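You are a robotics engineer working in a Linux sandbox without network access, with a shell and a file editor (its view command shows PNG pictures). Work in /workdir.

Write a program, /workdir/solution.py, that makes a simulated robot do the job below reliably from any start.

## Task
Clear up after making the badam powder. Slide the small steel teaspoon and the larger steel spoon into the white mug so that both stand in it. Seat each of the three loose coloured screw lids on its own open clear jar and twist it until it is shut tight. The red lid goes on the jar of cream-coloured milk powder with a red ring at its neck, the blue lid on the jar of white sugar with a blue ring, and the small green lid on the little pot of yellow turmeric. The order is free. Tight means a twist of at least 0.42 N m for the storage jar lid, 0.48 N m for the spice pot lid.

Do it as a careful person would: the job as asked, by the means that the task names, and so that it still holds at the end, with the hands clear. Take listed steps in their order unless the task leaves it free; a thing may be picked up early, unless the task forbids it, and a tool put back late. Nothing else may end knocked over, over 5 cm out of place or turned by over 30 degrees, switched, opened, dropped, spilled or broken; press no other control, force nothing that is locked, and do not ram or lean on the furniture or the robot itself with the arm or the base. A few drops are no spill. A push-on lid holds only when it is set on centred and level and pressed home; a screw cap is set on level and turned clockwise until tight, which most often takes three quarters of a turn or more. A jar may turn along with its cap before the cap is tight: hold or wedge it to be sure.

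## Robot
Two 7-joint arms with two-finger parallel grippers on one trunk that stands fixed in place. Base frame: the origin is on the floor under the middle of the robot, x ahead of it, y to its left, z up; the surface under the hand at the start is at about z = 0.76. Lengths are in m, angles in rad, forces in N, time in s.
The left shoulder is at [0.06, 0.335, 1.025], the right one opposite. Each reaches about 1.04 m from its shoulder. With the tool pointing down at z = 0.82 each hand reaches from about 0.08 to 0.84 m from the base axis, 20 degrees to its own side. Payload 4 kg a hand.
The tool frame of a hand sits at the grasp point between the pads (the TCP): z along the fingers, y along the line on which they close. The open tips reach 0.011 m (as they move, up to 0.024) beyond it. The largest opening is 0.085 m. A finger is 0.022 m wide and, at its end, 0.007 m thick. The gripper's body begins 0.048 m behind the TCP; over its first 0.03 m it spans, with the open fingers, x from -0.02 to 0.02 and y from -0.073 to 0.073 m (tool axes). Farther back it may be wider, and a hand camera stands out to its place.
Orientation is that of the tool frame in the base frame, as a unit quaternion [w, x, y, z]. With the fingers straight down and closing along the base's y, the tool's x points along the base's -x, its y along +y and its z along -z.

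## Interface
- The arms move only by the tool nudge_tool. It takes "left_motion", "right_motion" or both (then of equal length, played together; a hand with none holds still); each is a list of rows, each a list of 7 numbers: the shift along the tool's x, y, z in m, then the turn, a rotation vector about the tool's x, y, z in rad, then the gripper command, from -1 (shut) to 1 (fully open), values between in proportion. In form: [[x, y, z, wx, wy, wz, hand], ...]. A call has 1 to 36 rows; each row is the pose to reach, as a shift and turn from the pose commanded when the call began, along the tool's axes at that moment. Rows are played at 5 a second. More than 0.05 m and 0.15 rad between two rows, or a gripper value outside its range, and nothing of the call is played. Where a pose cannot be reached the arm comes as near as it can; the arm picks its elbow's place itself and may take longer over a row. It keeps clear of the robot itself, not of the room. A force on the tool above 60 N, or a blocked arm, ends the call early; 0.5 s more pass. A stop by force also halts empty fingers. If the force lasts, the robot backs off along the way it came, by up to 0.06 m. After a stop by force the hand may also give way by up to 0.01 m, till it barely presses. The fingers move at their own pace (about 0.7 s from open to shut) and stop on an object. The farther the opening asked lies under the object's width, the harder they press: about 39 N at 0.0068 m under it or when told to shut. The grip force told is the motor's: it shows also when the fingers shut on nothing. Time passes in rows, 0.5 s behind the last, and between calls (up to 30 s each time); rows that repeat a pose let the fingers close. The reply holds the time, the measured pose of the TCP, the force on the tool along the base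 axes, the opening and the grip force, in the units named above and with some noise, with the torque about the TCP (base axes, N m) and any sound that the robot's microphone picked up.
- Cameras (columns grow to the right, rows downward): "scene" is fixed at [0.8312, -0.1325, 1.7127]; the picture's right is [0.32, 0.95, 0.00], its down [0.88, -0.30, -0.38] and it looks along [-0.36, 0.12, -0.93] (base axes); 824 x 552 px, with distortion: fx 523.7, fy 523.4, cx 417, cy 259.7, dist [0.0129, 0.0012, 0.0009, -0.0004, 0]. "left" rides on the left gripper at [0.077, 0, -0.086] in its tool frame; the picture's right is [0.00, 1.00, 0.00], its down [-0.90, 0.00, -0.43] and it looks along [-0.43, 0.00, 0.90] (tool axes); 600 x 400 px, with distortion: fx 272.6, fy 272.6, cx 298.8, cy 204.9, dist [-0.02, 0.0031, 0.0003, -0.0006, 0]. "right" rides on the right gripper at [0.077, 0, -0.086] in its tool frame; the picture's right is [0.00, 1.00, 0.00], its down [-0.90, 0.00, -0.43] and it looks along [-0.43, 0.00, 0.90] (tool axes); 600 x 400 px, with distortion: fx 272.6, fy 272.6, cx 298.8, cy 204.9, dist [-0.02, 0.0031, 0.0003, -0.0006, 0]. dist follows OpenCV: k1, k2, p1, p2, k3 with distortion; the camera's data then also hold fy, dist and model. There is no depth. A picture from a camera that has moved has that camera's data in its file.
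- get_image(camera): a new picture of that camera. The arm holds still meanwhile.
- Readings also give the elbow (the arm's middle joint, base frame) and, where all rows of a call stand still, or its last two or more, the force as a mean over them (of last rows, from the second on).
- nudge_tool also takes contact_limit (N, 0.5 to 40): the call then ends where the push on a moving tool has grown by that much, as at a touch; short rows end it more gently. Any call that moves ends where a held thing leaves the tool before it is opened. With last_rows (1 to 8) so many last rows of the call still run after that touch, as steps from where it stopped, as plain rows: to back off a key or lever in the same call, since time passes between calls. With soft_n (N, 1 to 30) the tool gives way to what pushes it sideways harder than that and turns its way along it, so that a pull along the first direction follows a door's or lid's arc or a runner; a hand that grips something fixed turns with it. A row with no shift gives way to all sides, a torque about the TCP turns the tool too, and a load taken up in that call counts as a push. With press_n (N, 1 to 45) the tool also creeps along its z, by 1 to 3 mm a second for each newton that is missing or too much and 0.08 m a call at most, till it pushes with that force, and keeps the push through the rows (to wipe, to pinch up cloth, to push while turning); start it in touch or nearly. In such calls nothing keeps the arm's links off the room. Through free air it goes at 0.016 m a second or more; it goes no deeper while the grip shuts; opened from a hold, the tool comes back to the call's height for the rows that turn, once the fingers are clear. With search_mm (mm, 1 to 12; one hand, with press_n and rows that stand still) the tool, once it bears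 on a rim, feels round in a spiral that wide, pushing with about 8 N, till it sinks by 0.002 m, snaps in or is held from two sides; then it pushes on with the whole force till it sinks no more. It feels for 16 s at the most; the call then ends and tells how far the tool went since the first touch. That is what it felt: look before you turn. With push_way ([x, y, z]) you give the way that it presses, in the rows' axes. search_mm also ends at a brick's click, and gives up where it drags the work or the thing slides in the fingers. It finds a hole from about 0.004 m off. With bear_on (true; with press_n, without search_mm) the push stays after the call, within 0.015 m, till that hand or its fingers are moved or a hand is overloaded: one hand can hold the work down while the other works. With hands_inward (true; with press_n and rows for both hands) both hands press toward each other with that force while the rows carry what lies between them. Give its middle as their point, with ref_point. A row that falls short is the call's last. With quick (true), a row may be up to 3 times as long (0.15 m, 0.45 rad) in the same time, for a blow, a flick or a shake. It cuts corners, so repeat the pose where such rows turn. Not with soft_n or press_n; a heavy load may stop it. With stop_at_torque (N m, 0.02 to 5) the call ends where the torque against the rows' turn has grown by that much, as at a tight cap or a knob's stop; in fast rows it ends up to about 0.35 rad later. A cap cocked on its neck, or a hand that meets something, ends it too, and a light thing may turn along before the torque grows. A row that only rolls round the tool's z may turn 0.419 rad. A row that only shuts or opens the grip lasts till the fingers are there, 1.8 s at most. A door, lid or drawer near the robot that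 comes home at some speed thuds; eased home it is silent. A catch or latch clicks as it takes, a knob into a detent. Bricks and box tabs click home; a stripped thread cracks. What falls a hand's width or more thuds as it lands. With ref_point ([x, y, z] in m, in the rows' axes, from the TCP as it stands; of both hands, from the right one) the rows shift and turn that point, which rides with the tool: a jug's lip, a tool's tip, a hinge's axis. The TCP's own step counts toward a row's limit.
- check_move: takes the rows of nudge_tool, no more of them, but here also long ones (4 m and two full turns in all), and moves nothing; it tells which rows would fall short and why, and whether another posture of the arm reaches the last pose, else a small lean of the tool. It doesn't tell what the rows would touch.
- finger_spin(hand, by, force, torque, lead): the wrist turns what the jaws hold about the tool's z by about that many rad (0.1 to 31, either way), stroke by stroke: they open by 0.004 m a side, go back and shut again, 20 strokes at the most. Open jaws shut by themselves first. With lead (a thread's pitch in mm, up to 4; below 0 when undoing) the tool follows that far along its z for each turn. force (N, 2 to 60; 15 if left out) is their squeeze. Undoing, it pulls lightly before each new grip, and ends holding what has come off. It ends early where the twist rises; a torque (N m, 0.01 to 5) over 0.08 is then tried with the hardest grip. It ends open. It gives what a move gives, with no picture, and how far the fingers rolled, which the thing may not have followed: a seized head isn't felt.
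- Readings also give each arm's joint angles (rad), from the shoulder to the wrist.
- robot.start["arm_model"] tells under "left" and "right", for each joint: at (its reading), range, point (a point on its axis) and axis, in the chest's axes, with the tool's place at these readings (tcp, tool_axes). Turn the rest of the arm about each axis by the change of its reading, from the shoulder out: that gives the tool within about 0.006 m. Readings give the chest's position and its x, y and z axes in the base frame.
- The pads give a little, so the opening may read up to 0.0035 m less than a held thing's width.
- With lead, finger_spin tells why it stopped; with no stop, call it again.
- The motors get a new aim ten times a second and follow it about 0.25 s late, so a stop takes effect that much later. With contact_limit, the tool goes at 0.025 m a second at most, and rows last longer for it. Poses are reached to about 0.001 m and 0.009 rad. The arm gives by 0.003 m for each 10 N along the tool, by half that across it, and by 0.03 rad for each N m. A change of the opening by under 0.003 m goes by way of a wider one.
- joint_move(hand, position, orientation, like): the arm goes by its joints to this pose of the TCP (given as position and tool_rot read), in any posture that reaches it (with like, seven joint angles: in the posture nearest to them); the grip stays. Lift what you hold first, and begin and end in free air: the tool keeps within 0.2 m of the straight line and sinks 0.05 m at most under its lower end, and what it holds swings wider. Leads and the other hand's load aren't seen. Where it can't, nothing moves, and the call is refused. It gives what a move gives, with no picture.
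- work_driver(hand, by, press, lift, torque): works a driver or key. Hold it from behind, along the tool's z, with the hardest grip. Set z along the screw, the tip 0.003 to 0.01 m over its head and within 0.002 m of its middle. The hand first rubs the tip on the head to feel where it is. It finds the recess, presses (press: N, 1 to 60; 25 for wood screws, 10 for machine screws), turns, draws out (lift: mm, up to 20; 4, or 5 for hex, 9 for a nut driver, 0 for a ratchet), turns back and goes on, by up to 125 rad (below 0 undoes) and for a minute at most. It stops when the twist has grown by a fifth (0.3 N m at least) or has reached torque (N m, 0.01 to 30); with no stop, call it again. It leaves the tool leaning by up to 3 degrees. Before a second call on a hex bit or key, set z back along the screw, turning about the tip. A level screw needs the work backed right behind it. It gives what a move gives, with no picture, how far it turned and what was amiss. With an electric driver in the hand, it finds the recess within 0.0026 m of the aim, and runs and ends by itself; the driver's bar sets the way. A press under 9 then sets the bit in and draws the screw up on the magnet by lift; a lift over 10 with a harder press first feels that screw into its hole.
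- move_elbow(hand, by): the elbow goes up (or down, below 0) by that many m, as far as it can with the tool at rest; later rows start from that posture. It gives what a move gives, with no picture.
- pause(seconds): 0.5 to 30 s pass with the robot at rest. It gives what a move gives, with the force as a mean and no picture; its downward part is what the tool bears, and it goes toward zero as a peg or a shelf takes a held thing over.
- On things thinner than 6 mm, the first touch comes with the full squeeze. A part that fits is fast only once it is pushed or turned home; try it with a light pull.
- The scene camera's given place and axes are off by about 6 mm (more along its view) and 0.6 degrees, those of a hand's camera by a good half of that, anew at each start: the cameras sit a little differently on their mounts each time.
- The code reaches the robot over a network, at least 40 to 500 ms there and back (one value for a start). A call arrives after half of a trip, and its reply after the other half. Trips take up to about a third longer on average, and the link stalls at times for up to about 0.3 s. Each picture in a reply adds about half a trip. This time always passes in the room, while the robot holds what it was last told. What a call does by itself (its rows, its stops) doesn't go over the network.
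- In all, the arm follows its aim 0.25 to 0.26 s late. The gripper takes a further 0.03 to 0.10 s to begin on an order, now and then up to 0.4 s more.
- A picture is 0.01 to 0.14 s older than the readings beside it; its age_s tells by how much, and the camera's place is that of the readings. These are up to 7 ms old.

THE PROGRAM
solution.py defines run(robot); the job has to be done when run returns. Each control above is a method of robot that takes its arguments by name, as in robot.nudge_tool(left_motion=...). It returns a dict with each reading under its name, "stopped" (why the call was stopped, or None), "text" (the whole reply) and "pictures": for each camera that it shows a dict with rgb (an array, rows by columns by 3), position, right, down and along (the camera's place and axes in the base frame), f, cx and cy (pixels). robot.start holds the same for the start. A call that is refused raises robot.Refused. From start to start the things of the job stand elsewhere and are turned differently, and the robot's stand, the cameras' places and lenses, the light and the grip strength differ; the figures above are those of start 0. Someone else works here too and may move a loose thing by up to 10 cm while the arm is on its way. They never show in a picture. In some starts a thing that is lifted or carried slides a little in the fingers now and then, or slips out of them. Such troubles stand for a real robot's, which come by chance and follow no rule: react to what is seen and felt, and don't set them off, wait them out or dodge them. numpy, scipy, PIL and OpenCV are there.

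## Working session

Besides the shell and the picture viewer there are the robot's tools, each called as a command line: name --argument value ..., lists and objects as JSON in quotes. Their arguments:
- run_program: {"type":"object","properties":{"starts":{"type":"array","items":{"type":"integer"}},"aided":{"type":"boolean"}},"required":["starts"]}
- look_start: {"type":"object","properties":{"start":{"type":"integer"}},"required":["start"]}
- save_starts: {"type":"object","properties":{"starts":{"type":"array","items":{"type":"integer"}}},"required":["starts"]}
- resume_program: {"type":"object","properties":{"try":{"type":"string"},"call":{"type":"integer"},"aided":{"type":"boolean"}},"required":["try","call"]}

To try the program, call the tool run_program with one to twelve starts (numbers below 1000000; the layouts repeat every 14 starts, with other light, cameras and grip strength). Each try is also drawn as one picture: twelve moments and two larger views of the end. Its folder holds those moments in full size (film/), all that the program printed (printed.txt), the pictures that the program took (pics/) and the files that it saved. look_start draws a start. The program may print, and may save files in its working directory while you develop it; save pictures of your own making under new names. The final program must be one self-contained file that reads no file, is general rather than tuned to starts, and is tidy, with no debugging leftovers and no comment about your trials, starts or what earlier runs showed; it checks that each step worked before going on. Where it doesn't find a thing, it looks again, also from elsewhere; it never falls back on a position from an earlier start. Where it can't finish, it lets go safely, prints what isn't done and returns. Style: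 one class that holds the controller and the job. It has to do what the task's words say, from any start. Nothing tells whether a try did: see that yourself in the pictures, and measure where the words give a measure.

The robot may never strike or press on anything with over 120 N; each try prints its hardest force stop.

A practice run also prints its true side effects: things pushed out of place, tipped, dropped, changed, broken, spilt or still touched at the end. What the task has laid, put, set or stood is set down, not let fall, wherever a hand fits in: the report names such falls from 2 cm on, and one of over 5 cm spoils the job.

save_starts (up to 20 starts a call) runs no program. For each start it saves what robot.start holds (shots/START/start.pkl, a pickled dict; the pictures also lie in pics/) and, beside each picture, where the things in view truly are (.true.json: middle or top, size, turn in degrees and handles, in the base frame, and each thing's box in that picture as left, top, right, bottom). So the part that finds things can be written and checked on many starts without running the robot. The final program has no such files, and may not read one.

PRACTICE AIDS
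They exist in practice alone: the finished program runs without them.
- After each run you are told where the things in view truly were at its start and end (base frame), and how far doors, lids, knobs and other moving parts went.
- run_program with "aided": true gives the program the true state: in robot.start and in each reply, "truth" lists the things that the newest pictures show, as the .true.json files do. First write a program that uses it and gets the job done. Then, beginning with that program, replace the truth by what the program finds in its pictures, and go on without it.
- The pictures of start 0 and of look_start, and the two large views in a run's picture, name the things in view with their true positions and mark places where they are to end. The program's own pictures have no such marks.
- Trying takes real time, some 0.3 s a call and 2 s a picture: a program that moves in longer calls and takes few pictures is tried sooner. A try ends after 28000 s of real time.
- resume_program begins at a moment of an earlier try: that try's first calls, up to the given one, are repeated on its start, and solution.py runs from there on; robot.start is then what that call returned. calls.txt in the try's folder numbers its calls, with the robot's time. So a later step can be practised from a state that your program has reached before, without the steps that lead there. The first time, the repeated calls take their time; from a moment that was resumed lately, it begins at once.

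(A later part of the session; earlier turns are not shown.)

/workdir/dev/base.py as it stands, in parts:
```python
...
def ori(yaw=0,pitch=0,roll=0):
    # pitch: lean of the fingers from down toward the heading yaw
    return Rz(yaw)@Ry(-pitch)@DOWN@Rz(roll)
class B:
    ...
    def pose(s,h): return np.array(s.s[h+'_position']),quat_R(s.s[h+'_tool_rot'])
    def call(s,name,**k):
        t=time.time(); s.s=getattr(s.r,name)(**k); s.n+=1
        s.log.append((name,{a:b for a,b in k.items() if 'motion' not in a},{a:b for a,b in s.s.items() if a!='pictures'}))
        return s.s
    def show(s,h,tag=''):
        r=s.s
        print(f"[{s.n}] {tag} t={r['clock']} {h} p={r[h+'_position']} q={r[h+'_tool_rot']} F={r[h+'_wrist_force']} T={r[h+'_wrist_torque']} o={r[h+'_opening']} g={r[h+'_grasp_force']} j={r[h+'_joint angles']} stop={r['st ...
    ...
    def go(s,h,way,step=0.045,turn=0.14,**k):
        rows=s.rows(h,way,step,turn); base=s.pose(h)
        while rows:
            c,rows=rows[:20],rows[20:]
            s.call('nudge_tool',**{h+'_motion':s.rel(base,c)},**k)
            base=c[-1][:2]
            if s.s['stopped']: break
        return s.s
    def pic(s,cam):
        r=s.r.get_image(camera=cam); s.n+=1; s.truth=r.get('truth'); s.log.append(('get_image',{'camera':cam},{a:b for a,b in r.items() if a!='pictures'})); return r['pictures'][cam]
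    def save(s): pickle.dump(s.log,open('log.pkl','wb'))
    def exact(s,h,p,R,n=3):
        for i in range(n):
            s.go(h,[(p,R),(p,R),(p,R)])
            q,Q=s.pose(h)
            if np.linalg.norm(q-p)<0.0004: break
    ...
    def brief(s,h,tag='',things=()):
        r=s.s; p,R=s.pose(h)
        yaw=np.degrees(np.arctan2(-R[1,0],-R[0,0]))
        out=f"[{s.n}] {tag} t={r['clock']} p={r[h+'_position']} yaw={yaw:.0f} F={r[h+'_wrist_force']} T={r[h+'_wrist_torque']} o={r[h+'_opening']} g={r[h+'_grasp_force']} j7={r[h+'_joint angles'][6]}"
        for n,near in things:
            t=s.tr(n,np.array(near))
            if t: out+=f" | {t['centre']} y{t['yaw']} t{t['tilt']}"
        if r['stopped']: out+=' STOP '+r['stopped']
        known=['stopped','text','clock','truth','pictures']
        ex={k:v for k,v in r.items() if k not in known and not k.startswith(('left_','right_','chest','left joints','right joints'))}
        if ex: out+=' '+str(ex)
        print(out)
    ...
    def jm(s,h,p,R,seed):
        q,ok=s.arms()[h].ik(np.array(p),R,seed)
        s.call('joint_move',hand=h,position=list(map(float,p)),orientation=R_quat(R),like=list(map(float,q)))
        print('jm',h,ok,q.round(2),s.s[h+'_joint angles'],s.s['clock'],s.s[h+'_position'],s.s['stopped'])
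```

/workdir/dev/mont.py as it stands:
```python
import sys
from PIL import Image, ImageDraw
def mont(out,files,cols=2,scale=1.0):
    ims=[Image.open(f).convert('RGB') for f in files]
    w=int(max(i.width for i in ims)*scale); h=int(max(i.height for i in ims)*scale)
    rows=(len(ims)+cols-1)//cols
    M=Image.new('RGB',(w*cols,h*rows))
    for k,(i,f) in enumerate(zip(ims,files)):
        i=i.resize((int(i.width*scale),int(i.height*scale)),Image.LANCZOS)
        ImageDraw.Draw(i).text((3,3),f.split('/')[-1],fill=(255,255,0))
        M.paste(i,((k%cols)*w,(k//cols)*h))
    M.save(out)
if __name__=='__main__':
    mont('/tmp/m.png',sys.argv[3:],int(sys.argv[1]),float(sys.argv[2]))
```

```bash
cd /workdir; cat runs/009*/printed.txt | head -26 | cut -c1-300
```

```text
jm left True [0.44 0.46 0.   1.41 0.   1.27 0.01] [0.421, 0.464, -0.033, 1.405, 0.016, 1.276, 0.0] 7.2 [0.5003, 0.1201, 0.9996] None
[3]  t=11.5 left p=[0.5536, 0.0319, 0.8347] q=[0.146, 0.723, -0.165, 0.654] F=[-0.1, 0.4, 0.1] T=[0.0, -0.01, -0.03] o=0.0854 g=0.0 j=[1.012, 1.323, 0.422, 2.313, -0.379, -1.738, -0.55] stop=None
[10] shut t=19.9 p=[0.4508, -0.12, 0.7735] yaw=17 F=[1.0, 0.5, 1.3] T=[0.01, 0.02, 0.03] o=0.0807 g=25.0 j7=2.421 | [0.451, -0.12, 0.768] y-90.0 t0 | [0.62, 0.0, 0.821] y-90.0 t0
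[14] exact t=25.8 p=[0.6201, 0.0001, 0.9002] yaw=17 F=[-0.4, 0.1, -0.8] T=[0.01, -0.03, -0.03] o=0.0807 g=24.8 j7=2.688 | [0.62, 0.0, 0.894] y-90.0 t1 | [0.62, 0.0, 0.821] y-90.0 t0
[15] touch t=27.3 p=[0.6198, -0.0002, 0.8878] yaw=17 F=[0.0, 0.3, 1.4] T=[-0.06, 0.01, -0.02] o=0.0807 g=25.1 j7=2.681 | [0.62, 0.0, 0.882] y-90.0 t0 | [0.62, 0.0, 0.822] y-90.0 t0 STOP stopped in row 1 (right hand): the force on the tool changed by as much as was asked; the commanded pose now lies 
stopped in row 1 (right hand): the force on the tool changed by as much as was asked; the commanded pose now lies on the row's line, as far along as the tool got
[16] press t=28.4 p=[0.62, 0.0001, 0.8876] yaw=17 F=[-1.2, -0.4, 6.4] T=[-0.19, 0.09, 0.02] o=0.0807 g=24.7 j7=2.679 | [0.62, 0.0, 0.882] y-90.0 t0 | [0.62, 0.0, 0.821] y-90.0 t0
[19] pre t=31.9 p=[0.5793, 0.0205, 0.8354] yaw=150 F=[-0.5, -0.5, 0.4] T=[-0.03, 0.03, 0.02] o=0.0854 g=0.0 j7=-0.518 | [0.62, 0.0, 0.882] y-90.0 t0 | [0.62, 0.0, 0.821] y-90.0 t0
[21] touch t=34.1 p=[0.6044, 0.0074, 0.8339] yaw=155 F=[0.4, -0.1, 0.3] T=[-0.02, 0.0, -0.04] o=0.0858 g=0.3 j7=-0.499 | [0.621, 0.0, 0.882] y-90.0 t0 | [0.621, 0.0, 0.822] y-90.0 t0 STOP stopped in row 1 (left hand): the force on the tool changed by as much as was asked; the commanded pose now lies
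-0.017265719749124817
[23] pinch t=36.2 p=[0.6043, 0.0074, 0.8339] yaw=154 F=[0.3, 1.6, 0.1] T=[0.0, 0.01, 0.0] o=0.0858 g=22.9 j7=-0.499 | [0.621, -0.001, 0.882] y-90.0 t0 | [0.621, -0.001, 0.821] y-90.0 t0
[23]  t=36.2 p=[0.6212, -0.0003, 0.8877] yaw=17 F=[-0.2, 0.8, 0.5] T=[0.01, 0.02, -0.01] o=0.0807 g=24.6 j7=2.679 | [0.621, -0.001, 0.882] y-90.0 t0 | [0.621, -0.001, 0.821] y-90.0 t0
[26] turn t=38.3 p=[0.6213, -0.0003, 0.8874] yaw=-11 F=[-1.4, -0.8, 4.4] T=[-0.03, 0.08, 0.05] o=0.0807 g=24.7 j7=2.215 | [0.621, 0.0, 0.882] y-119.0 t0 | [0.621, -0.001, 0.821] y-90.0 t0
      hold [-0.1, -0.3, 0.0] [-0.01, 0.0, -0.08] 0.0858 23.1
[27] turn t=40.3 p=[0.6214, -0.0004, 0.8872] yaw=-40 F=[-0.5, -0.2, 4.1] T=[-0.2, 0.14, 0.08] o=0.0807 g=24.6 j7=1.751 | [0.621, -0.001, 0.881] y-147.0 t0 | [0.621, -0.001, 0.821] y-90.0 t0
      hold [1.2, 0.5, -0.2] [0.09, -0.19, -0.08] 0.0858 22.9
[28] turn t=42.2 p=[0.6212, -0.0006, 0.8869] yaw=-69 F=[-0.1, -0.6, 6.2] T=[-0.39, 0.4, 0.11] o=0.0807 g=24.7 j7=1.29 | [0.621, -0.001, 0.881] y-176.0 t0 | [0.621, -0.001, 0.822] y-90.0 t0
      hold [-0.7, 0.6, 1.2] [0.09, -0.08, -0.14] 0.0858 23.2
[29] turn t=44.2 p=[0.6213, -0.0005, 0.8866] yaw=-97 F=[-1.0, 0.3, 3.2] T=[-0.08, 0.2, 0.07] o=0.0807 g=24.5 j7=0.836 | [0.621, 0.0, 0.881] y155.0 t0 | [0.622, 0.0, 0.822] y-90.0 t0
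      hold [0.7, 1.0, 0.0] [0.07, -0.19, -0.01] 0.0858 22.9
[30] turn t=46.2 p=[0.6213, -0.0005, 0.8862] yaw=-126 F=[0.5, -0.7, 4.0] T=[-0.03, 0.08, 0.08] o=0.0807 g=24.6 j7=0.374 | [0.622, 0.0, 0.88] y127.0 t0 | [0.622, 0.0, 0.821] y-90.0 t0
      hold [0.4, 1.9, -0.1] [-0.01, 0.06, -0.06] 0.0858 22.3
[31] turn t=48.1 p=[0.6215, -0.0005, 0.8859] yaw=-154 F=[-1.5, -1.2, 5.0] T=[-0.07, 0.09, 0.08] o=0.0807 g=25.0 j7=-0.082 | [0.622, 0.0, 0.88] y98.0 t0 | [0.622, 0.0, 0.821] y-90.0 t0
      hold [0.0, 1.3, -0.6] [0.01, -0.02, -0.06] 0.0858 23.5
[32] turn t=50.1 p=[0.6215, -0.0004, 0.8856] yaw=177 F=[-2.8, -2.0, 6.5] T=[-0.07, 0.14, 0.05] o=0.0807 g=25.0 j7=-0.546 | [0.622, 0.0, 0.88] y69.0 t0 | [0.622, 0.0, 0.821] y-90.0 t0
      hold [1.5, 0.8, -0.7] [-0.05, 0.03, -0.09] 0.0858 22.9
```

```bash
cd /workdir; cat > dev/e6.py <<'E'
def run(robot):
    b=B(robot); h='right'; o='left'
    L=np.array([0.5,-0.27]); J=np.array([0.586,-0.149])
    th=[('spice pot lid',J),('spice pot',J)]
    hd=-0.6; u=np.array([np.cos(hd),np.sin(hd)]); RH=ori(hd,np.pi/2-0.17,np.pi)
    b.go(h,[([*L,0.82],ori(0.3),0.6)])
    b.jm(o,[0.45,0.08,1.0],ori(hd,0,np.pi),[0.45,0.5,0,1.4,0,1.2,0]); 
    b.exact(h,np.array([*L,0.80]),ori(0.3))
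    b.pic('scene')
    b.go(h,[([*L,0.782],None)],contact_limit=5)
    b.go(h,[(None,None,-1)]); b.brief(h,'shut',th)
    b.go(h,[([*L,0.89],None),([*J,0.89],ori(0.3))])
    b.pic(h)
    for off in (0.004,0.002,0.001):
        b.exact(h,np.array([*(J+[off,0]),0.875]),ori(0.3)); b.brief(h,'exact',th)
        b.go(h,[([*(J+[off,0]),0.85],None)],contact_limit=4); b.brief(h,'touch %g'%off,th)
        b.go(h,[(None,None)]*3,press_n=6); b.brief(h,'press',th)
    b.go(o,[([*(J-0.09*u),0.9],ori(hd,1.0,np.pi)),([*(J-0.08*u),0.808],RH)]); b.show(o)
    b.pic(o)
    b.exact(o,np.array([*(J-0.008*u),0.805]),RH); b.brief(o,'pre',th)
    b.go(o,[(None,None,-1)]); b.go(o,[(None,None)]*3); b.brief(o,'pinch',th); b.brief(h,'',th)
    b.pic(o); b.pic('scene')
    for i in range(2):
        b.call('nudge_tool',right_motion=[[0,0,0,0,0,0.1*k,-1] for k in range(1,25)],press_n=4,stop_at_torque=0.2); b.brief(h,'turn',th)
        if b.s['stopped']: break
    for i in range(16):
        rows=[[0,0,0,0,0,0.03*k,-1] for k in (1,2,2,2)]
        b.call('nudge_tool',right_motion=rows); b.brief(h,'turn',th); print('      hold',b.s['left_wrist_force'],b.s['left_wrist_torque'],b.s['left_opening'],b.s['left_grasp_force'])
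        if b.s['stopped'] or b.s['right_joint angles'][6]<-2.9: break
    b.pic(o); b.pic('scene')
    b.save()
E
sed -i "s/if r\['stopped'\]: out+=' STOP '+r\['stopped'\]/if r['stopped']: out+=' STOP '+r['stopped'][:70]/; s/'left joints','right joints'/'left joints','right joints','stopped'/" dev/base.py
cat dev/kin.py dev/base.py dev/e6.py > solution.py
```

```text
(no output)
```

run_program --starts '[3,17,31]' --aided true

```text
start 3: the program ran to its end; ended at 77 s after 53 calls; force stops 0; side effects: turmeric pot is still touched; turmeric pot/cap is still touched; picture: runs/010_start3/film.png
truly, at the start (base frame, m): teaspoon middle [0.378, 0.178, 0.767], turned -135.0 degrees; mug top [0.862, 0.039, 0.767], turned 120.0 degrees; spoon middle [0.356, 0.368, 0.769], turned -87.0 degrees; storage jar middle [0.62, 0.0, 0.821], turned -90.0 degrees; storage jar middle [0.63, 0.2, 0.821], turned -90.0 degrees; spice pot middle [0.586, -0.149, 0.804], turned -52.0 degrees; storage jar lid middle [0.48, 0.3, 0.767], turned -90.0 degrees; storage jar lid middle [0.45, -0.12, 0.767], turned -90.0 degrees; spice pot lid middle [0.5, -0.27, 0.767], turned -90.0 degrees; big grinder jar lid middle [0.671, -0.346, 0.78], turned -70.0 degrees
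truly, at the end (base frame, m): teaspoon middle [0.378, 0.178, 0.767], turned -135.0 degrees; mug top [0.862, 0.039, 0.767], turned 120.0 degrees; spoon middle [0.356, 0.368, 0.769], turned -87.0 degrees; storage jar middle [0.62, 0.0, 0.821], turned -90.0 degrees; storage jar middle [0.63, 0.2, 0.821], turned -90.0 degrees; spice pot middle [0.586, -0.149, 0.804], turned -80.0 degrees; spice pot lid middle [0.587, -0.149, 0.844], turned -40.0 degrees; storage jar lid middle [0.452, -0.127, 0.767], turned -97.0 degrees; big grinder jar lid middle [0.671, -0.346, 0.78], turned -70.0 degrees; big grinder jar middle [0.92, -0.177, 0.833], turned -90.0 degrees; mug middle [0.853, 0.054, 0.807], turned 120.0 degrees; mixer speed dial middle [0.812, -0.456, 0.832], turned to 0.0 degrees (shut 0.0, open 120.0); dial middle [0.67, -0.525, 0.808], turned to 0.0 degrees (shut 0.0, open 355.0); kitchen timer middle [0.67, -0.525, 0.777], turned -100.0 degrees
truly, parts that move: dial turns from 0 (shut) to 355 (open) degrees: 0 at the start, 0 to 0 on the way, 0 at the end; mixer speed dial turns from 0 (shut) to 120 (open) degrees: 0 at the start, 0 to 0 on the way, 0 at the end; mixer pulse button slides from 0 (shut) to 4 (open) mm: -0 at the start, -0 to -0 on the way, -0 at the end
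.08, -0.81] 0.0542 24.3
[42] turn t=64.5 p=[0.587, -0.15, 0.8577] yaw=92 F=[-1.6, -2.6, -0.1] T=[-0.03, 0.04, 0.91] o=0.0496 g=23.7 j7=-1.515 | [0.587, -0.149, 0.844] y-10.0 t0 | [0.587, -0.149, 0.804] y-53.0 t0
      hold [1.9, 2.6, 2.5] [-0.1, 0.09, -0.83] 0.0542 24.8
[43] turn t=65.9 p=[0.5869, -0.1499, 0.8577] yaw=89 F=[-3.2, -2.2, 0.0] T=[-0.03, -0.03, 0.88] o=0.0496 g=23.9 j7=-1.564 | [0.587, -0.149, 0.844] y-14.0 t0 | [0.587, -0.149, 0.804] y-54.0 t0
      hold [1.7, 2.5, 1.7] [-0.13, 0.09, -0.89] 0.0542 25.1
[44] turn t=67.3 p=[0.5863, -0.1497, 0.8577] yaw=86 F=[-2.2, -2.9, -0.2] T=[-0.03, -0.03, 1.03] o=0.049 g=23.7 j7=-1.613 | [0.586, -0.149, 0.844] y-16.0 t0 | [0.586, -0.149, 0.804] y-55.0 t0
      hold [2.8, 1.4, 1.1] [-0.05, 0.09, -1.02] 0.0542 25.0
[45] turn t=68.6 p=[0.5854, -0.1491, 0.8575] yaw=82 F=[-4.4, -1.1, 1.2] T=[0.01, 0.0, 0.96] o=0.049 g=23.8 j7=-1.663 | [0.586, -0.148, 0.844] y-19.0 t0 | [0.585, -0.148, 0.804] y-58.0 t0
      hold [3.7, 1.0, 1.8] [-0.06, 0.17, -0.96] 0.0551 24.5
[46] turn t=70.0 p=[0.5853, -0.1486, 0.8575] yaw=79 F=[-3.8, -0.5, 0.3] T=[0.06, 0.1, 0.93] o=0.049 g=24.0 j7=-1.723 | [0.586, -0.148, 0.844] y-23.0 t0 | [0.585, -0.148, 0.804] y-62.0 t0
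      hold [3.8, 1.3, 1.3] [-0.03, 0.15, -0.88] 0.0555 24.7
[47] turn t=71.3 p=[0.5852, -0.1483, 0.8577] yaw=75 F=[-3.5, -1.0, 1.7] T=[-0.01, 0.05, 0.82] o=0.049 g=23.7 j7=-1.778 | [0.585, -0.148, 0.844] y-26.0 t0 | [0.585, -0.148, 0.804] y-66.0 t0
      hold [4.0, 0.5, 0.5] [-0.01, 0.11, -0.81] 0.0555 24.9
[48] turn t=72.7 p=[0.5855, -0.1485, 0.8577] yaw=72 F=[-4.0, -1.4, -0.5] T=[0.0, 0.12, 0.76] o=0.049 g=24.1 j7=-1.829 | [0.586, -0.148, 0.844] y-30.0 t0 | [0.585, -0.148, 0.804] y-69.0 t0
      hold [3.7, 0.5, 1.5] [-0.01, 0.08, -0.7] 0.0555 24.8
[49] turn t=74.1 p=[0.5859, -0.1488, 0.8577] yaw=68 F=[-3.7, -0.5, 0.9] T=[0.0, 0.06, 0.64] o=0.049 g=23.9 j7=-1.88 | [0.586, -0.148, 0.844] y-33.0 t0 | [0.586, -0.148, 0.804] y-73.0 t0
      hold [3.9, 1.0, 0.7] [-0.07, 0.12, -0.62] 0.0549 24.7
[50] turn t=75.5 p=[0.5857, -0.149, 0.8578] yaw=64 F=[-2.1, 0.2, -1.9] T=[0.04, 0.08, 0.4] o=0.049 g=23.9 j7=-1.944 | [0.586, -0.149, 0.844] y-37.0 t0 | [0.586, -0.149, 0.804] y-77.0 t0
      hold [2.7, 0.3, 0.4] [-0.07, 0.08, -0.4] 0.0544 24.5
[51] turn t=76.8 p=[0.5862, -0.1492, 0.8577] yaw=61 F=[-2.7, -1.5, 0.2] T=[0.06, 0.03, 0.66] o=0.049 g=23.5 j7=-1.988 | [0.587, -0.149, 0.844] y-40.0 t0 | [0.586, -0.149, 0.804] y-80.0 t0
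      hold [3.5, 0.7, 0.2] [-0.04, 0.1, -0.62] 0.054 24.0

start 17: the program ran to its end; ended at 80 s after 53 calls; force stops 0; side effects: turmeric pot is still touched; turmeric pot/cap is still touched; picture: runs/010_start17/film.png
truly, at the start (base frame, m): teaspoon middle [0.378, 0.178, 0.767], turned -135.0 degrees; mug top [0.862, 0.039, 0.767], turned 120.0 degrees; spoon middle [0.356, 0.368, 0.769], turned -87.0 degrees; storage jar middle [0.62, 0.0, 0.821], turned -90.0 degrees; storage jar middle [0.63, 0.2, 0.821], turned -90.0 degrees; spice pot middle [0.586, -0.149, 0.804], turned -52.0 degrees; storage jar lid middle [0.45, -0.12, 0.767], turned -90.0 degrees; spice pot lid middle [0.5, -0.27, 0.767], turned -90.0 degrees; storage jar lid middle [0.48, 0.3, 0.767], turned -90.0 degrees; big grinder jar lid middle [0.671, -0.346, 0.78], turned -70.0 degrees
truly, at the end (base frame, m): teaspoon middle [0.378, 0.178, 0.767], turned -135.0 degrees; mug top [0.862, 0.039, 0.767], turned 120.0 degrees; spoon middle [0.356, 0.368, 0.769], turned -87.0 degrees; storage jar middle [0.62, 0.0, 0.821], turned -90.0 degrees; storage jar middle [0.63, 0.2, 0.821], turned -90.0 degrees; spice pot middle [0.586, -0.147, 0.804], turned -79.0 degrees; spice pot lid middle [0.586, -0.147, 0.844], turned -28.0 degrees; storage jar lid middle [0.45, -0.125, 0.767], turned -93.0 degrees; big grinder jar lid middle [0.671, -0.346, 0.78], turned -70.0 degrees; mug middle [0.853, 0.054, 0.807], turned 120.0 degrees; big grinder jar middle [0.92, -0.177, 0.833], turned -90.0 degrees; mixer speed dial middle [0.812, -0.456, 0.832], turned to 0.0 degrees (shut 0.0, open 120.0); dial middle [0.67, -0.525, 0.808], turned to 0.0 degrees (shut 0.0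, open 355.0); kitchen timer middle [0.67, -0.525, 0.777], turned -100.0 degrees; mixer pulse button middle [0.817, -0.507, 0.823], slid to -0.0 (shut 0.0, open 0.004)
truly, parts that move: dial turns from 0 (shut) to 355 (open) degrees: 0 at the start, 0 to 0 on the way, 0 at the end; mixer speed dial turns from 0 (shut) to 120 (open) degrees: 0 at the start, 0 to 0 on the way, 0 at the end; mixer pulse button slides from 0 (shut) to 4 (open) mm: -0 at the start, -0 to -0 on the way, -0 at the end
.0542 21.9
[42] turn t=66.8 p=[0.5871, -0.1498, 0.8587] yaw=104 F=[-1.7, -2.5, 0.2] T=[0.04, -0.06, 0.89] o=0.0496 g=21.8 j7=-1.356 | [0.587, -0.148, 0.844] y2.0 t1 | [0.587, -0.149, 0.804] y-53.0 t1
      hold [2.1, 2.2, 0.6] [-0.14, 0.16, -0.86] 0.0542 22.1
[43] turn t=68.2 p=[0.5875, -0.1495, 0.8586] yaw=101 F=[-1.4, -2.9, -0.6] T=[0.02, -0.16, 0.88] o=0.0496 g=21.5 j7=-1.405 | [0.587, -0.148, 0.844] y-1.0 t1 | [0.587, -0.148, 0.804] y-53.0 t1
      hold [1.9, 3.1, 1.1] [-0.15, 0.23, -0.87] 0.0542 22.2
[44] turn t=69.5 p=[0.5871, -0.1493, 0.8586] yaw=97 F=[-2.4, -2.3, 0.0] T=[-0.01, -0.04, 0.98] o=0.0495 g=22.2 j7=-1.456 | [0.587, -0.148, 0.844] y-4.0 t1 | [0.587, -0.148, 0.804] y-55.0 t1
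      hold [2.4, 1.7, 0.1] [-0.13, 0.21, -0.92] 0.0542 23.1
[45] turn t=70.9 p=[0.586, -0.1487, 0.8587] yaw=94 F=[-3.4, -1.9, -0.2] T=[0.05, -0.11, 0.79] o=0.0495 g=22.4 j7=-1.51 | [0.586, -0.147, 0.844] y-7.0 t1 | [0.586, -0.147, 0.804] y-58.0 t1
      hold [3.6, 1.8, 0.0] [-0.08, 0.27, -0.76] 0.055 22.5
[46] turn t=72.3 p=[0.5855, -0.1484, 0.8586] yaw=90 F=[-4.1, -1.0, 0.3] T=[0.12, 0.01, 0.88] o=0.0495 g=21.8 j7=-1.564 | [0.585, -0.146, 0.844] y-11.0 t1 | [0.585, -0.147, 0.804] y-61.0 t0
      hold [4.7, 0.6, 0.5] [-0.15, 0.27, -0.83] 0.0555 22.6
[47] turn t=73.7 p=[0.585, -0.1475, 0.8585] yaw=87 F=[-4.8, -0.4, 1.1] T=[0.11, 0.12, 0.74] o=0.0495 g=21.6 j7=-1.616 | [0.585, -0.146, 0.844] y-14.0 t0 | [0.585, -0.146, 0.804] y-65.0 t0
      hold [5.8, 0.7, 0.3] [-0.15, 0.23, -0.72] 0.0555 22.6
[48] turn t=75.1 p=[0.5858, -0.1488, 0.8586] yaw=83 F=[-3.8, -1.2, 1.1] T=[0.14, 0.04, 0.51] o=0.0495 g=21.9 j7=-1.674 | [0.586, -0.147, 0.844] y-18.0 t0 | [0.586, -0.147, 0.804] y-69.0 t0
      hold [3.4, 0.5, -0.6] [-0.18, 0.13, -0.49] 0.0555 22.9
[49] turn t=76.5 p=[0.5864, -0.1494, 0.8586] yaw=79 F=[-2.2, -0.7, 0.2] T=[0.06, -0.06, 0.5] o=0.0495 g=22.2 j7=-1.723 | [0.587, -0.148, 0.844] y-21.0 t0 | [0.586, -0.148, 0.804] y-72.0 t0
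      hold [3.0, 1.4, -0.3] [-0.08, 0.2, -0.47] 0.0552 23.0
[50] turn t=77.9 p=[0.5863, -0.1481, 0.8587] yaw=76 F=[-4.9, -1.3, 1.2] T=[0.06, 0.03, 0.43] o=0.0495 g=21.6 j7=-1.784 | [0.586, -0.146, 0.844] y-25.0 t0 | [0.586, -0.146, 0.804] y-76.0 t0
      hold [4.4, 0.8, -0.9] [-0.11, 0.2, -0.38] 0.055 22.4
[51] turn t=79.3 p=[0.5861, -0.1484, 0.8587] yaw=73 F=[-3.6, -1.1, 0.4] T=[0.05, -0.03, 0.54] o=0.0495 g=22.0 j7=-1.829 | [0.586, -0.147, 0.844] y-28.0 t1 | [0.586, -0.147, 0.804] y-79.0 t0
      hold [2.9, 1.1, 0.1] [-0.1, 0.19, -0.52] 0.054 22.2

start 31: the program ran to its end; ended at 78 s after 52 calls; force stops 0; side effects: turmeric pot is still touched; turmeric pot/cap is still touched; picture: runs/010_start31/film.png
truly, at the start (base frame, m): teaspoon middle [0.378, 0.178, 0.767], turned -135.0 degrees; mug top [0.862, 0.039, 0.767], turned 120.0 degrees; spoon middle [0.356, 0.368, 0.769], turned -87.0 degrees; storage jar middle [0.62, 0.0, 0.821], turned -90.0 degrees; storage jar middle [0.63, 0.2, 0.821], turned -90.0 degrees; spice pot middle [0.586, -0.149, 0.804], turned -52.0 degrees; storage jar lid middle [0.45, -0.12, 0.767], turned -90.0 degrees; storage jar lid middle [0.48, 0.3, 0.767], turned -90.0 degrees; spice pot lid middle [0.5, -0.27, 0.767], turned -90.0 degrees
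truly, at the end (base frame, m): teaspoon middle [0.378, 0.178, 0.767], turned -135.0 degrees; mug top [0.862, 0.039, 0.767], turned 120.0 degrees; spoon middle [0.356, 0.368, 0.769], turned -87.0 degrees; storage jar middle [0.62, 0.0, 0.821], turned -90.0 degrees; storage jar middle [0.63, 0.2, 0.821], turned -90.0 degrees; spice pot middle [0.586, -0.15, 0.804], turned -80.0 degrees; spice pot lid middle [0.587, -0.15, 0.844], turned -28.0 degrees; storage jar lid middle [0.451, -0.126, 0.767], turned -96.0 degrees; big grinder jar lid middle [0.671, -0.346, 0.78], turned -70.0 degrees; big grinder jar middle [0.92, -0.177, 0.833], turned -90.0 degrees; mug middle [0.853, 0.054, 0.807], turned 120.0 degrees; mixer speed dial middle [0.812, -0.456, 0.832], turned to 0.0 degrees (shut 0.0, open 120.0); dial middle [0.67, -0.525, 0.808], turned to 0.0 degrees (shut 0.0, open 355.0); kitchen timer middle [0.67, -0.525, 0.777], turned -100.0 degrees; mixer pulse button middle [0.817, -0.507, 0.823], slid to -0.0 (shut 0.0, open 0.004)
truly, parts that move: dial turns from 0 (shut) to 355 (open) degrees: 0 at the start, 0 to 0 on the way, 0 at the end; mixer speed dial turns from 0 (shut) to 120 (open) degrees: 0 at the start, 0 to 0 on the way, 0 at the end; mixer pulse button slides from 0 (shut) to 4 (open) mm: -0 at the start, -0 to -0 on the way, -0 at the end
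0.0, -0.82] 0.0546 27.7
[41] turn t=65.0 p=[0.5873, -0.1492, 0.8575] yaw=104 F=[-1.3, -1.3, 0.6] T=[-0.03, 0.03, 0.88] o=0.0498 g=26.6 j7=-1.335 | [0.587, -0.15, 0.844] y2.0 t0 | [0.587, -0.15, 0.804] y-54.0 t0
      hold [1.1, 0.4, 1.3] [0.02, 0.08, -0.87] 0.0546 27.3
[42] turn t=66.3 p=[0.587, -0.1499, 0.8575] yaw=101 F=[-1.4, 0.3, -0.1] T=[0.06, 0.0, 0.86] o=0.0498 g=26.6 j7=-1.386 | [0.587, -0.15, 0.844] y-1.0 t0 | [0.587, -0.15, 0.804] y-54.0 t0
      hold [1.7, -0.2, 1.6] [0.01, 0.06, -0.85] 0.0546 27.6
[43] turn t=67.7 p=[0.5867, -0.15, 0.8575] yaw=98 F=[-1.2, -0.1, -0.3] T=[-0.04, 0.01, 1.02] o=0.0492 g=26.9 j7=-1.433 | [0.587, -0.15, 0.844] y-3.0 t0 | [0.587, -0.15, 0.804] y-55.0 t0
      hold [1.8, -0.4, 2.3] [-0.01, 0.04, -0.95] 0.0546 27.5
[44] turn t=69.1 p=[0.5868, -0.1494, 0.8575] yaw=94 F=[-1.5, 0.0, 0.0] T=[0.0, -0.01, 0.89] o=0.0492 g=27.1 j7=-1.489 | [0.587, -0.149, 0.844] y-7.0 t0 | [0.587, -0.149, 0.804] y-58.0 t0
      hold [1.3, 1.7, 1.3] [-0.05, 0.03, -0.88] 0.0552 28.0
[45] turn t=70.5 p=[0.5866, -0.149, 0.8575] yaw=90 F=[-2.5, -0.1, 1.7] T=[0.12, 0.04, 0.82] o=0.0492 g=27.1 j7=-1.55 | [0.587, -0.149, 0.844] y-11.0 t0 | [0.587, -0.149, 0.804] y-62.0 t0
      hold [2.8, 0.5, 0.2] [-0.11, 0.11, -0.78] 0.0558 27.5
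[46] turn t=71.9 p=[0.5869, -0.1487, 0.8575] yaw=87 F=[-2.3, -0.5, -0.6] T=[-0.01, 0.05, 0.69] o=0.0492 g=27.1 j7=-1.604 | [0.587, -0.149, 0.844] y-14.0 t0 | [0.587, -0.149, 0.804] y-66.0 t0
      hold [3.0, 1.0, 0.5] [-0.04, 0.09, -0.67] 0.0558 28.1
[47] turn t=73.3 p=[0.587, -0.1497, 0.8575] yaw=83 F=[-1.6, -1.2, -1.3] T=[-0.02, 0.07, 0.55] o=0.0492 g=26.6 j7=-1.653 | [0.587, -0.15, 0.844] y-18.0 t0 | [0.587, -0.15, 0.804] y-69.0 t0
      hold [1.7, 0.6, -0.4] [0.0, -0.01, -0.53] 0.0558 28.0
[48] turn t=74.6 p=[0.5866, -0.1494, 0.8576] yaw=80 F=[-1.8, 0.2, -0.1] T=[0.05, 0.03, 0.43] o=0.0492 g=26.9 j7=-1.712 | [0.587, -0.15, 0.844] y-21.0 t0 | [0.586, -0.15, 0.804] y-73.0 t0
      hold [3.0, -1.1, -0.2] [-0.05, 0.08, -0.48] 0.0554 27.8
[49] turn t=76.0 p=[0.5872, -0.1498, 0.8577] yaw=76 F=[-0.4, 0.7, -0.5] T=[0.02, 0.0, 0.28] o=0.0492 g=27.0 j7=-1.763 | [0.587, -0.15, 0.844] y-25.0 t0 | [0.587, -0.15, 0.804] y-76.0 t0
      hold [1.5, -0.8, 0.1] [-0.03, 0.04, -0.26] 0.0544 27.5
[50] turn t=77.4 p=[0.5867, -0.1496, 0.8576] yaw=73 F=[-1.6, -0.7, -0.7] T=[0.03, -0.04, 0.57] o=0.0492 g=26.6 j7=-1.813 | [0.587, -0.15, 0.844] y-28.0 t0 | [0.586, -0.15, 0.804] y-80.0 t0
      hold [1.0, -0.6, -0.5] [0.01, 0.1, -0.56] 0.0539 27.0
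```

```bash
cd /workdir; cat runs/010*/printed.txt | head -20 | cut -c1-300
```

```text
jm left True [ 0.53  0.41 -0.05  1.49  0.02  1.24  0.01] [0.504, 0.41, -0.093, 1.491, 0.04, 1.244, 0.0] 10.5 [0.4498, 0.0801, 1.0003] None
[8] shut t=17.2 p=[0.4996, -0.2702, 0.782] yaw=17 F=[-0.6, -0.1, -1.2] T=[0.0, -0.01, -0.01] o=0.0496 g=23.0 j7=2.789 | [0.5, -0.27, 0.768] y-90.0 t0 | [0.586, -0.149, 0.804] y-52.0 t0
[13] exact t=23.1 p=[0.5902, -0.1486, 0.8758] yaw=17 F=[0.1, 0.2, -0.1] T=[-0.01, -0.03, 0.03] o=0.0496 g=22.9 j7=2.744 | [0.591, -0.149, 0.861] y-90.0 t0 | [0.586, -0.149, 0.804] y-52.0 t0
[14] touch 0.004 t=24.3 p=[0.5903, -0.1488, 0.8701] yaw=17 F=[-0.2, 0.0, 1.2] T=[0.03, 0.04, 0.01] o=0.0496 g=22.3 j7=2.74 | [0.591, -0.149, 0.856] y-90.0 t0 | [0.586, -0.149, 0.804] y-52.0 t0 STOP stopped in row 1 (right hand): the force on the tool changed by as muc
[15] press t=25.5 p=[0.5905, -0.1486, 0.87] yaw=17 F=[-1.6, -0.3, 6.0] T=[-0.05, 0.14, 0.01] o=0.0496 g=23.2 j7=2.74 | [0.591, -0.148, 0.855] y-90.0 t0 | [0.586, -0.149, 0.804] y-52.0 t0
[17] exact t=27.9 p=[0.5881, -0.1488, 0.8749] yaw=17 F=[-0.6, -0.6, 0.5] T=[0.0, 0.01, -0.02] o=0.0496 g=22.6 j7=2.747 | [0.589, -0.149, 0.86] y-90.0 t0 | [0.586, -0.149, 0.804] y-51.0 t0
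[18] touch 0.002 t=29.1 p=[0.5875, -0.1486, 0.87] yaw=17 F=[0.4, 0.5, 1.5] T=[-0.01, 0.06, 0.03] o=0.0496 g=22.9 j7=2.744 | [0.588, -0.149, 0.856] y-90.0 t0 | [0.586, -0.149, 0.804] y-51.0 t0 STOP stopped in row 1 (right hand): the force on the tool changed by as muc
[19] press t=30.2 p=[0.5878, -0.1485, 0.8698] yaw=17 F=[-0.9, -1.0, 7.0] T=[-0.03, 0.17, 0.0] o=0.0496 g=22.9 j7=2.744 | [0.588, -0.148, 0.855] y-90.0 t0 | [0.586, -0.149, 0.804] y-51.0 t0
[22] exact t=33.8 p=[0.5865, -0.1482, 0.8746] yaw=17 F=[-1.1, -0.9, -0.6] T=[0.0, 0.0, 0.02] o=0.0496 g=22.8 j7=2.745 | [0.587, -0.148, 0.86] y-90.0 t0 | [0.586, -0.149, 0.804] y-51.0 t0
[23] touch 0.001 t=35.0 p=[0.5872, -0.1482, 0.8693] yaw=17 F=[0.1, -0.1, 0.2] T=[0.02, -0.01, 0.0] o=0.0496 g=22.7 j7=2.74 | [0.587, -0.148, 0.855] y-90.0 t1 | [0.586, -0.149, 0.804] y-51.0 t0 STOP stopped in row 1 (right hand): the force on the tool changed by as muc
[24] press t=36.2 p=[0.5873, -0.149, 0.8622] yaw=17 F=[-0.2, 0.2, -0.9] T=[0.0, -0.02, 0.0] o=0.0496 g=22.6 j7=2.737 | [0.588, -0.149, 0.848] y-90.0 t1 | [0.587, -0.149, 0.805] y-51.0 t1
[25]  t=39.7 left p=[0.5203, -0.1043, 0.8086] q=[0.19, 0.731, -0.225, 0.615] F=[-0.8, -0.7, 0.7] T=[0.0, 0.0, -0.01] o=0.085 g=0.0 j=[1.353, 1.332, 0.581, 2.131, -0.396, -1.368, -0.634] stop=None
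[29] pre t=43.6 p=[0.5796, -0.1441, 0.8047] yaw=146 F=[0.5, 0.2, 0.3] T=[0.02, 0.0, 0.01] o=0.085 g=0.0 j7=-0.588 | [0.588, -0.149, 0.848] y-90.0 t1 | [0.587, -0.149, 0.805] y-51.0 t1
[31] pinch t=46.5 p=[0.5798, -0.1444, 0.8044] yaw=144 F=[0.4, -0.2, 1.3] T=[0.0, 0.01, 0.0] o=0.055 g=22.8 j7=-0.583 | [0.587, -0.149, 0.848] y-90.0 t1 | [0.587, -0.149, 0.805] y-51.0 t1
[31]  t=46.5 p=[0.5872, -0.1489, 0.862] yaw=17 F=[-0.5, 0.2, -0.9] T=[-0.02, 0.01, 0.01] o=0.0496 g=22.8 j7=2.737 | [0.587, -0.149, 0.848] y-90.0 t1 | [0.587, -0.149, 0.805] y-51.0 t1
[34] turn t=52.2 p=[0.5873, -0.1485, 0.8599] yaw=-120 F=[-1.8, 0.1, 4.0] T=[-0.06, 0.09, 0.01] o=0.0496 g=22.8 j7=0.672 | [0.587, -0.149, 0.846] y133.0 t0 | [0.587, -0.149, 0.804] y-51.0 t0
[35] turn t=57.0 p=[0.5873, -0.1497, 0.8586] yaw=128 F=[-0.3, 0.0, -0.1] T=[0.05, 0.03, -0.31] o=0.0496 g=22.5 j7=-1.0 | [0.587, -0.149, 0.844] y20.0 t0 | [0.587, -0.149, 0.804] y-51.0 t0 STOP stopped in row 21 (right hand): the torque grew by the amount asked; t
[36] turn t=58.5 p=[0.5872, -0.1496, 0.8586] yaw=125 F=[0.5, -0.3, 0.0] T=[-0.02, 0.02, 0.4] o=0.0496 g=22.9 j7=-1.04 | [0.587, -0.149, 0.844] y18.0 t0 | [0.587, -0.149, 0.804] y-52.0 t0
      hold [0.2, 0.1, -0.3] [0.01, -0.01, -0.42] 0.0542 22.3
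[37] turn t=59.8 p=[0.5871, -0.1497, 0.8586] yaw=121 F=[-0.2, 0.0, 0.5] T=[-0.01, -0.01, 0.51] o=0.0496 g=22.3 j7=-1.093 | [0.587, -0.149, 0.844] y14.0 t0 | [0.587, -0.149, 0.804] y-52.0 t0
```

```bash
cd /workdir; cat >> dev/base.py <<'E'
_f=open('dbg.txt','w')
def print(*a):
    _f.write(' '.join(map(str,a))+'\n'); _f.flush()
E
cat > dev/e7.py <<'E'
def run(robot):
    b=B(robot); h='left'; o='right'
    M=np.array([0.94,0.107]); hd=-0.25; u=np.array([np.cos(hd),np.sin(hd),0])
    b.jm(o,[0.5,-0.3,1.05],ori(0.8,0,np.pi),[0.,0.5,0,1.4,0,1.2,-0.8])
    b.go(o,[([0.72,-0.14,1.02],ori(1.0,1.5,np.pi))]); b.show(o)
    for name,c,yaw,Ln,back in [('teaspoon',[0.467,0.057],133,0.14,0.02),('spoon',[0.5,0.15],0,0.189,0.03)]:
        th=[(name,c)]
        a=np.radians(yaw); d=np.array([np.cos(a),np.sin(a),0]); lam=0.26
        G=np.array([*c,0.76])-d*(Ln/2-back)
        R=ori(a,lam)
        P=G+[0,0,0.005]-R[:,2]*0.0235
        b.jm(h,P+[0,0,0.2],R,[0.4,0.5,0,1.4,0,1.2,float((np.pi-a-0.4+np.pi)%(2*np.pi)-np.pi)])
        b.go(h,[(P+[0,0,0.08],R,-0.2),(None,None),(None,None)]); b.pic(h)
        b.exact(h,P+[0,0,0.02],R,1); b.pic(h)
        b.go(h,[(P-[0,0,0.01],R)],contact_limit=3); b.brief(h,'touch',th); print(P)
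        b.go(h,[(b.pose(h)[0]+[0,0,0.003],R)]); b.brief(h,'up',th)
        b.go(h,[(None,None,-1)]); b.brief(h,'shut',th); b.pic(h)
        b.go(h,[(P+[0,0,0.03],R)]); b.brief(h,'lift',th); b.pic(h)
        b.go(h,[(P+[0,0,0.2],R)]); b.brief(h,'lift',th)
        RI=ori(hd,np.pi/2-0.52,np.pi)
        S=RI@R.T@d; print('spoon dir',S)
        tip=np.array([*M,0.767])-0.012*u
        off=RI@R.T@(np.array([*c,0.765])+d*Ln/2-P)
        PI=tip-off
        b.jm(h,PI-S*0.11-0.12*u,RI,[0.25,0.7,0,1.8,0,-0.6,0]); b.brief(h,'standoff',th)
        b.pic(h); b.pic(o); b.pic('scene')
        b.go(h,[(PI-S*0.11,RI),(None,None)]); b.brief(h,'over',th)
        b.pic(h); b.pic(o)
        b.go(h,[(PI-S*0.03,RI)],contact_limit=2); b.brief(h,'in',th)
        b.go(h,[(PI+S*0.015,RI)],contact_limit=2); b.brief(h,'floor',th); print(PI)
        b.pic(h); b.pic(o)
        b.go(h,[(None,None,-0.3)]); b.go(h,[(None,None)]*3); b.brief(h,'open',th)
        b.go(h,[(b.pose(h)[0]-RI[:,2]*0.08,RI)]); b.brief(h,'back',th)
        b.pic(h); b.pic(o)
        b.go(h,[(b.pose(h)[0]+[-0.05,0,0.1],RI)])
    b.pic('scene')
    b.save()
E
cat dev/kin.py dev/base.py dev/e7.py > solution.py
```

```text
(no output)
```

run_program --starts '[4]' --aided true

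```text
start 4: the program ran to its end; ended at 86 s after 61 calls; force stops 0; side effects: none; picture: runs/011_start4/film.png
truly, at the start (base frame, m): teaspoon middle [0.467, 0.057, 0.767], turned 133.0 degrees; mug top [0.94, 0.107, 0.767], turned 147.0 degrees; spoon middle [0.5, 0.15, 0.769], turned 0.0 degrees; storage jar middle [0.67, 0.0, 0.821], turned -90.0 degrees; storage jar middle [0.68, 0.2, 0.821], turned -90.0 degrees; spice pot middle [0.604, -0.156, 0.804], turned -129.0 degrees; storage jar lid middle [0.5, -0.12, 0.767], turned -90.0 degrees; spice pot lid middle [0.55, -0.27, 0.767], turned -90.0 degrees; storage jar lid middle [0.53, 0.3, 0.767], turned -90.0 degrees; big grinder jar lid middle [0.721, -0.346, 0.78], turned -70.0 degrees
truly, at the end (base frame, m): teaspoon middle [0.466, 0.055, 0.767], turned 135.0 degrees; mug top [0.94, 0.107, 0.767], turned 147.0 degrees; spoon middle [0.501, 0.157, 0.769], turned -6.0 degrees; storage jar middle [0.67, 0.0, 0.821], turned -90.0 degrees; storage jar middle [0.68, 0.2, 0.821], turned -90.0 degrees; spice pot middle [0.604, -0.156, 0.804], turned -129.0 degrees; mug middle [0.925, 0.116, 0.807], turned 147.0 degrees; big grinder jar lid middle [0.721, -0.346, 0.78], turned -70.0 degrees; big grinder jar middle [0.97, -0.177, 0.833], turned -90.0 degrees; spice pot lid middle [0.55, -0.27, 0.767], turned -90.0 degrees; storage jar lid middle [0.5, -0.12, 0.767], turned -90.0 degrees; almond bowl middle [0.915, 0.37, 0.783], turned -90.0 degrees; mixer speed dial middle [0.862, -0.456, 0.832], turned to 0.0 degrees (shut 0.0, open 120.0); steel milk jug middle [1.134, 0.19, 0.828], turned 60.0 degrees; mixer motor coupler middle [0.97, -0.47, 0.932], turned to -0.0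 degrees (shut 0.0, open 360.0); cardamom bowl middle [1.025, 0.365, 0.774], turned -90.0 degrees
truly, parts that move: dial turns from 0 (shut) to 355 (open) degrees: 0 at the start, 0 to 0 on the way, 0 at the end; mixer speed dial turns from 0 (shut) to 120 (open) degrees: 0 at the start, 0 to 0 on the way, 0 at the end; mixer motor coupler turns from 0 (shut) to 360 (open) degrees: -0 at the start, -0 to -0 on the way, -0 at the end; mixer pulse button slides from 0 (shut) to 4 (open) mm: -0 at the start, -0 to -0 on the way, -0 at the end
```

```bash
cd /workdir; cat runs/011*/dbg.txt | cut -c1-260; ls runs/011*/pics/*.png | xargs -n1 basename | tr '\n' ' '
```

```text
jm right True [-0.19  0.35 -0.37  1.44  0.13  1.37  0.62] [-0.182, 0.347, -0.354, 1.445, 0.119, 1.37, 0.628] 6.2 [0.5, -0.3006, 1.0497] None
[2]  t=9.1 right p=[0.7223, -0.1406, 1.0196] q=[-0.325, 0.644, 0.349, 0.598] F=[0.1, 0.4, 0.1] T=[0.03, 0.01, -0.01] o=0.0853 g=0.0 j=[-0.782, 1.412, -1.382, 1.646, -0.798, 0.199, 2.241] stop=None
jm left True [0.64 0.83 0.01 0.82 0.04 1.75 0.19] [0.635, 0.826, -0.002, 0.82, 0.045, 1.752, 0.188] 16.4 [0.5052, 0.016, 0.9876] None
[8] touch t=21.4 p=[0.5055, 0.0144, 0.7851] yaw=133 F=[-1.1, 1.0, 3.1] T=[-0.02, -0.04, -0.01] o=0.0342 g=0.0 j7=0.155 | [0.467, 0.057, 0.767] y133.0 t0 STOP stopped in row 1 (left hand): the force on the tool changed by as much
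[0.5052 0.016  0.7877]
[9] up t=22.2 p=[0.506, 0.0156, 0.7872] yaw=133 F=[-0.3, 0.9, 0.1] T=[0.01, -0.04, 0.02] o=0.0342 g=0.0 j7=0.155 | [0.467, 0.057, 0.767] y133.0 t0
[10] shut t=23.5 p=[0.5062, 0.0151, 0.7887] yaw=133 F=[1.4, -1.2, 1.7] T=[0.0, 0.03, 0.0] o=0.0 g=22.5 j7=0.155 | [0.466, 0.055, 0.767] y135.0 t2
[12] lift t=24.6 p=[0.505, 0.0158, 0.8094] yaw=133 F=[0.5, 0.6, 0.1] T=[0.03, 0.0, 0.03] o=0.0 g=26.1 j7=0.159 | [0.466, 0.055, 0.767] y135.0 t0 STOP stopped in row 1 (left hand): the held thing left the tool; the comman
[14] lift t=26.1 p=[0.5056, 0.018, 0.9882] yaw=133 F=[-0.3, 0.0, 0.4] T=[0.01, 0.01, -0.04] o=0.0 g=26.0 j7=0.182 | [0.466, 0.055, 0.767] y135.0 t0
spoon dir [-0.2491  0.0636 -0.9664]
jm left True [ 0.24  0.75 -0.01  1.42  0.01 -0.08 -0.01] [0.239, 0.75, -0.01, 1.419, -0.014, -0.075, 0.021] 32.1 [0.8494, 0.1299, 1.0005] None
[15] standoff t=32.1 p=[0.8494, 0.1299, 1.0005] yaw=166 F=[-0.3, -1.2, 0.2] T=[-0.04, 0.02, -0.01] o=0.0 g=26.3 j7=0.021 | [0.466, 0.055, 0.767] y135.0 t0
[19] over t=33.9 p=[0.9647, 0.1011, 1.003] yaw=166 F=[0.1, -0.3, 0.3] T=[0.0, 0.01, 0.04] o=0.0 g=25.8 j7=0.019 | [0.466, 0.055, 0.767] y135.0 t0
[22] in t=37.9 p=[0.9473, 0.1036, 0.9232] yaw=166 F=[0.2, -0.1, 0.1] T=[0.03, 0.01, -0.03] o=0.0 g=25.9 j7=0.019 | [0.466, 0.055, 0.767] y135.0 t0
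[23] floor t=40.3 p=[0.9356, 0.1078, 0.8798] yaw=166 F=[-0.2, -1.1, -0.7] T=[0.03, -0.02, -0.01] o=0.0 g=25.3 j7=0.021 | [0.466, 0.055, 0.767] y135.0 t0
[0.9385 0.1074 0.8946]
[27] open t=42.8 p=[0.9356, 0.1078, 0.8796] yaw=166 F=[-0.2, -0.4, -0.9] T=[0.02, -0.03, -0.01] o=0.03 g=0.0 j7=0.021 | [0.466, 0.055, 0.767] y135.0 t0
[28] back t=44.5 p=[0.8695, 0.1248, 0.9184] yaw=166 F=[-0.2, -0.4, 0.2] T=[0.0, 0.0, 0.01] o=0.03 g=0.1 j7=0.023 | [0.466, 0.055, 0.767] y135.0 t0
jm left True [0.57 0.16 0.02 1.92 0.18 0.85 2.49] [0.511, 0.161, -0.042, 1.92, 0.183, 0.846, 2.482] 54.6 [0.4295, 0.1496, 0.9875] None
[37] touch t=59.6 p=[0.4287, 0.1498, 0.7851] yaw=0 F=[-0.5, 0.5, 0.8] T=[0.04, 0.01, 0.02] o=0.0339 g=0.0 j7=2.215 | [0.5, 0.15, 0.769] y0.0 t0 STOP stopped in row 1 (left hand): the force on the tool changed by as much
[0.4295 0.15   0.7877]
[38] up t=60.4 p=[0.4271, 0.1499, 0.7864] yaw=0 F=[0.2, -0.6, 1.5] T=[0.01, 0.0, -0.01] o=0.0339 g=0.0 j7=2.213 | [0.5, 0.15, 0.769] y0.0 t0
[39] shut t=61.4 p=[0.4272, 0.15, 0.7865] yaw=0 F=[0.3, -1.3, -0.8] T=[-0.01, -0.01, 0.01] o=0.0125 g=32.7 j7=2.213 | [0.5, 0.15, 0.769] y0.0 t1
[41] lift t=62.7 p=[0.4305, 0.1505, 0.818] yaw=-0 F=[0.6, 0.2, 0.1] T=[-0.01, -0.01, -0.01] o=0.0 g=26.0 j7=2.246 | [0.501, 0.157, 0.769] y-6.0 t14 STOP stopped in row 1 (left hand): the held thing left the tool; the comman
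[43] lift t=64.2 p=[0.4298, 0.1499, 0.9881] yaw=-0 F=[0.4, -0.4, -1.1] T=[0.0, 0.06, 0.01] o=0.0 g=26.9 j7=2.449 | [0.501, 0.157, 0.769] y-6.0 t14
spoon dir [-0.2491  0.0636 -0.9664]
jm left True [ 0.24  0.72 -0.01  1.34  0.01  0.03 -0.01] [0.237, 0.724, -0.012, 1.339, -0.084, 0.024, 0.098] 72.0 [0.8594, 0.1271, 1.0381] None
[44] standoff t=72.0 p=[0.8594, 0.1271, 1.0381] yaw=165 F=[0.8, 0.2, -0.1] T=[-0.02, -0.01, -0.03] o=0.0 g=26.1 j7=0.098 | [0.501, 0.157, 0.769] y-6.0 t14
[48] over t=73.8 p=[0.9765, 0.0984, 1.0405] yaw=166 F=[0.6, -0.1, 0.5] T=[-0.03, 0.01, 0.0] o=0.0 g=26.7 j7=-0.007 | [0.501, 0.157, 0.769] y-6.0 t14
[51] in t=77.9 p=[0.955, 0.1037, 0.9607] yaw=166 F=[0.3, 0.4, -0.1] T=[0.01, -0.01, -0.02] o=0.0 g=26.7 j7=-0.012 | [0.501, 0.157, 0.769] y-6.0 t14
[52] floor t=80.2 p=[0.9446, 0.1065, 0.9174] yaw=166 F=[-1.0, 0.1, -0.4] T=[0.0, -0.04, -0.02] o=0.0 g=26.2 j7=0.0 | [0.501, 0.157, 0.769] y-6.0 t14
[0.9482 0.1049 0.9323]
[56] open t=82.8 p=[0.9447, 0.1065, 0.9177] yaw=166 F=[0.0, 0.9, -0.5] T=[-0.01, -0.03, 0.03] o=0.0299 g=0.0 j7=0.0 | [0.501, 0.157, 0.769] y-6.0 t14
[57] back t=83.9 p=[0.8765, 0.123, 0.9547] yaw=166 F=[-0.1, -0.1, -0.1] T=[-0.01, 0.02, -0.02] o=0.0299 g=0.0 j7=-0.003 | [0.501, 0.157, 0.769] y-6.0 t14
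000_left.png 000_right.png 000_scene.png 007_left.png 009_left.png 014_left.png 016_left.png 020_left.png 021_right.png 022_scene.png 024_left.png 025_right.png 029_left.png 030_right.png 035_left.png 036_right.png 041_left.png 043_left.png 048_left.png 050_left.png 054_left.png 055_right.png 056_scene.png 058_left.png 059_right.png 063_left.png 064_right.png 069_left.png 070_right.png 072_scene.png 
```

```bash
cd /workdir; d=runs/011_start4/pics; python3 dev/mont.py 3 0.9 $d/007_left.png $d/009_left.png $d/014_left.png $d/041_left.png $d/043_left.png $d/048_left.png $d/020_left.png $d/024_left.png $d/029_left.png $d/021_right.png $d/030_right.png $d/035_left.png
```

```text
(no output)
```

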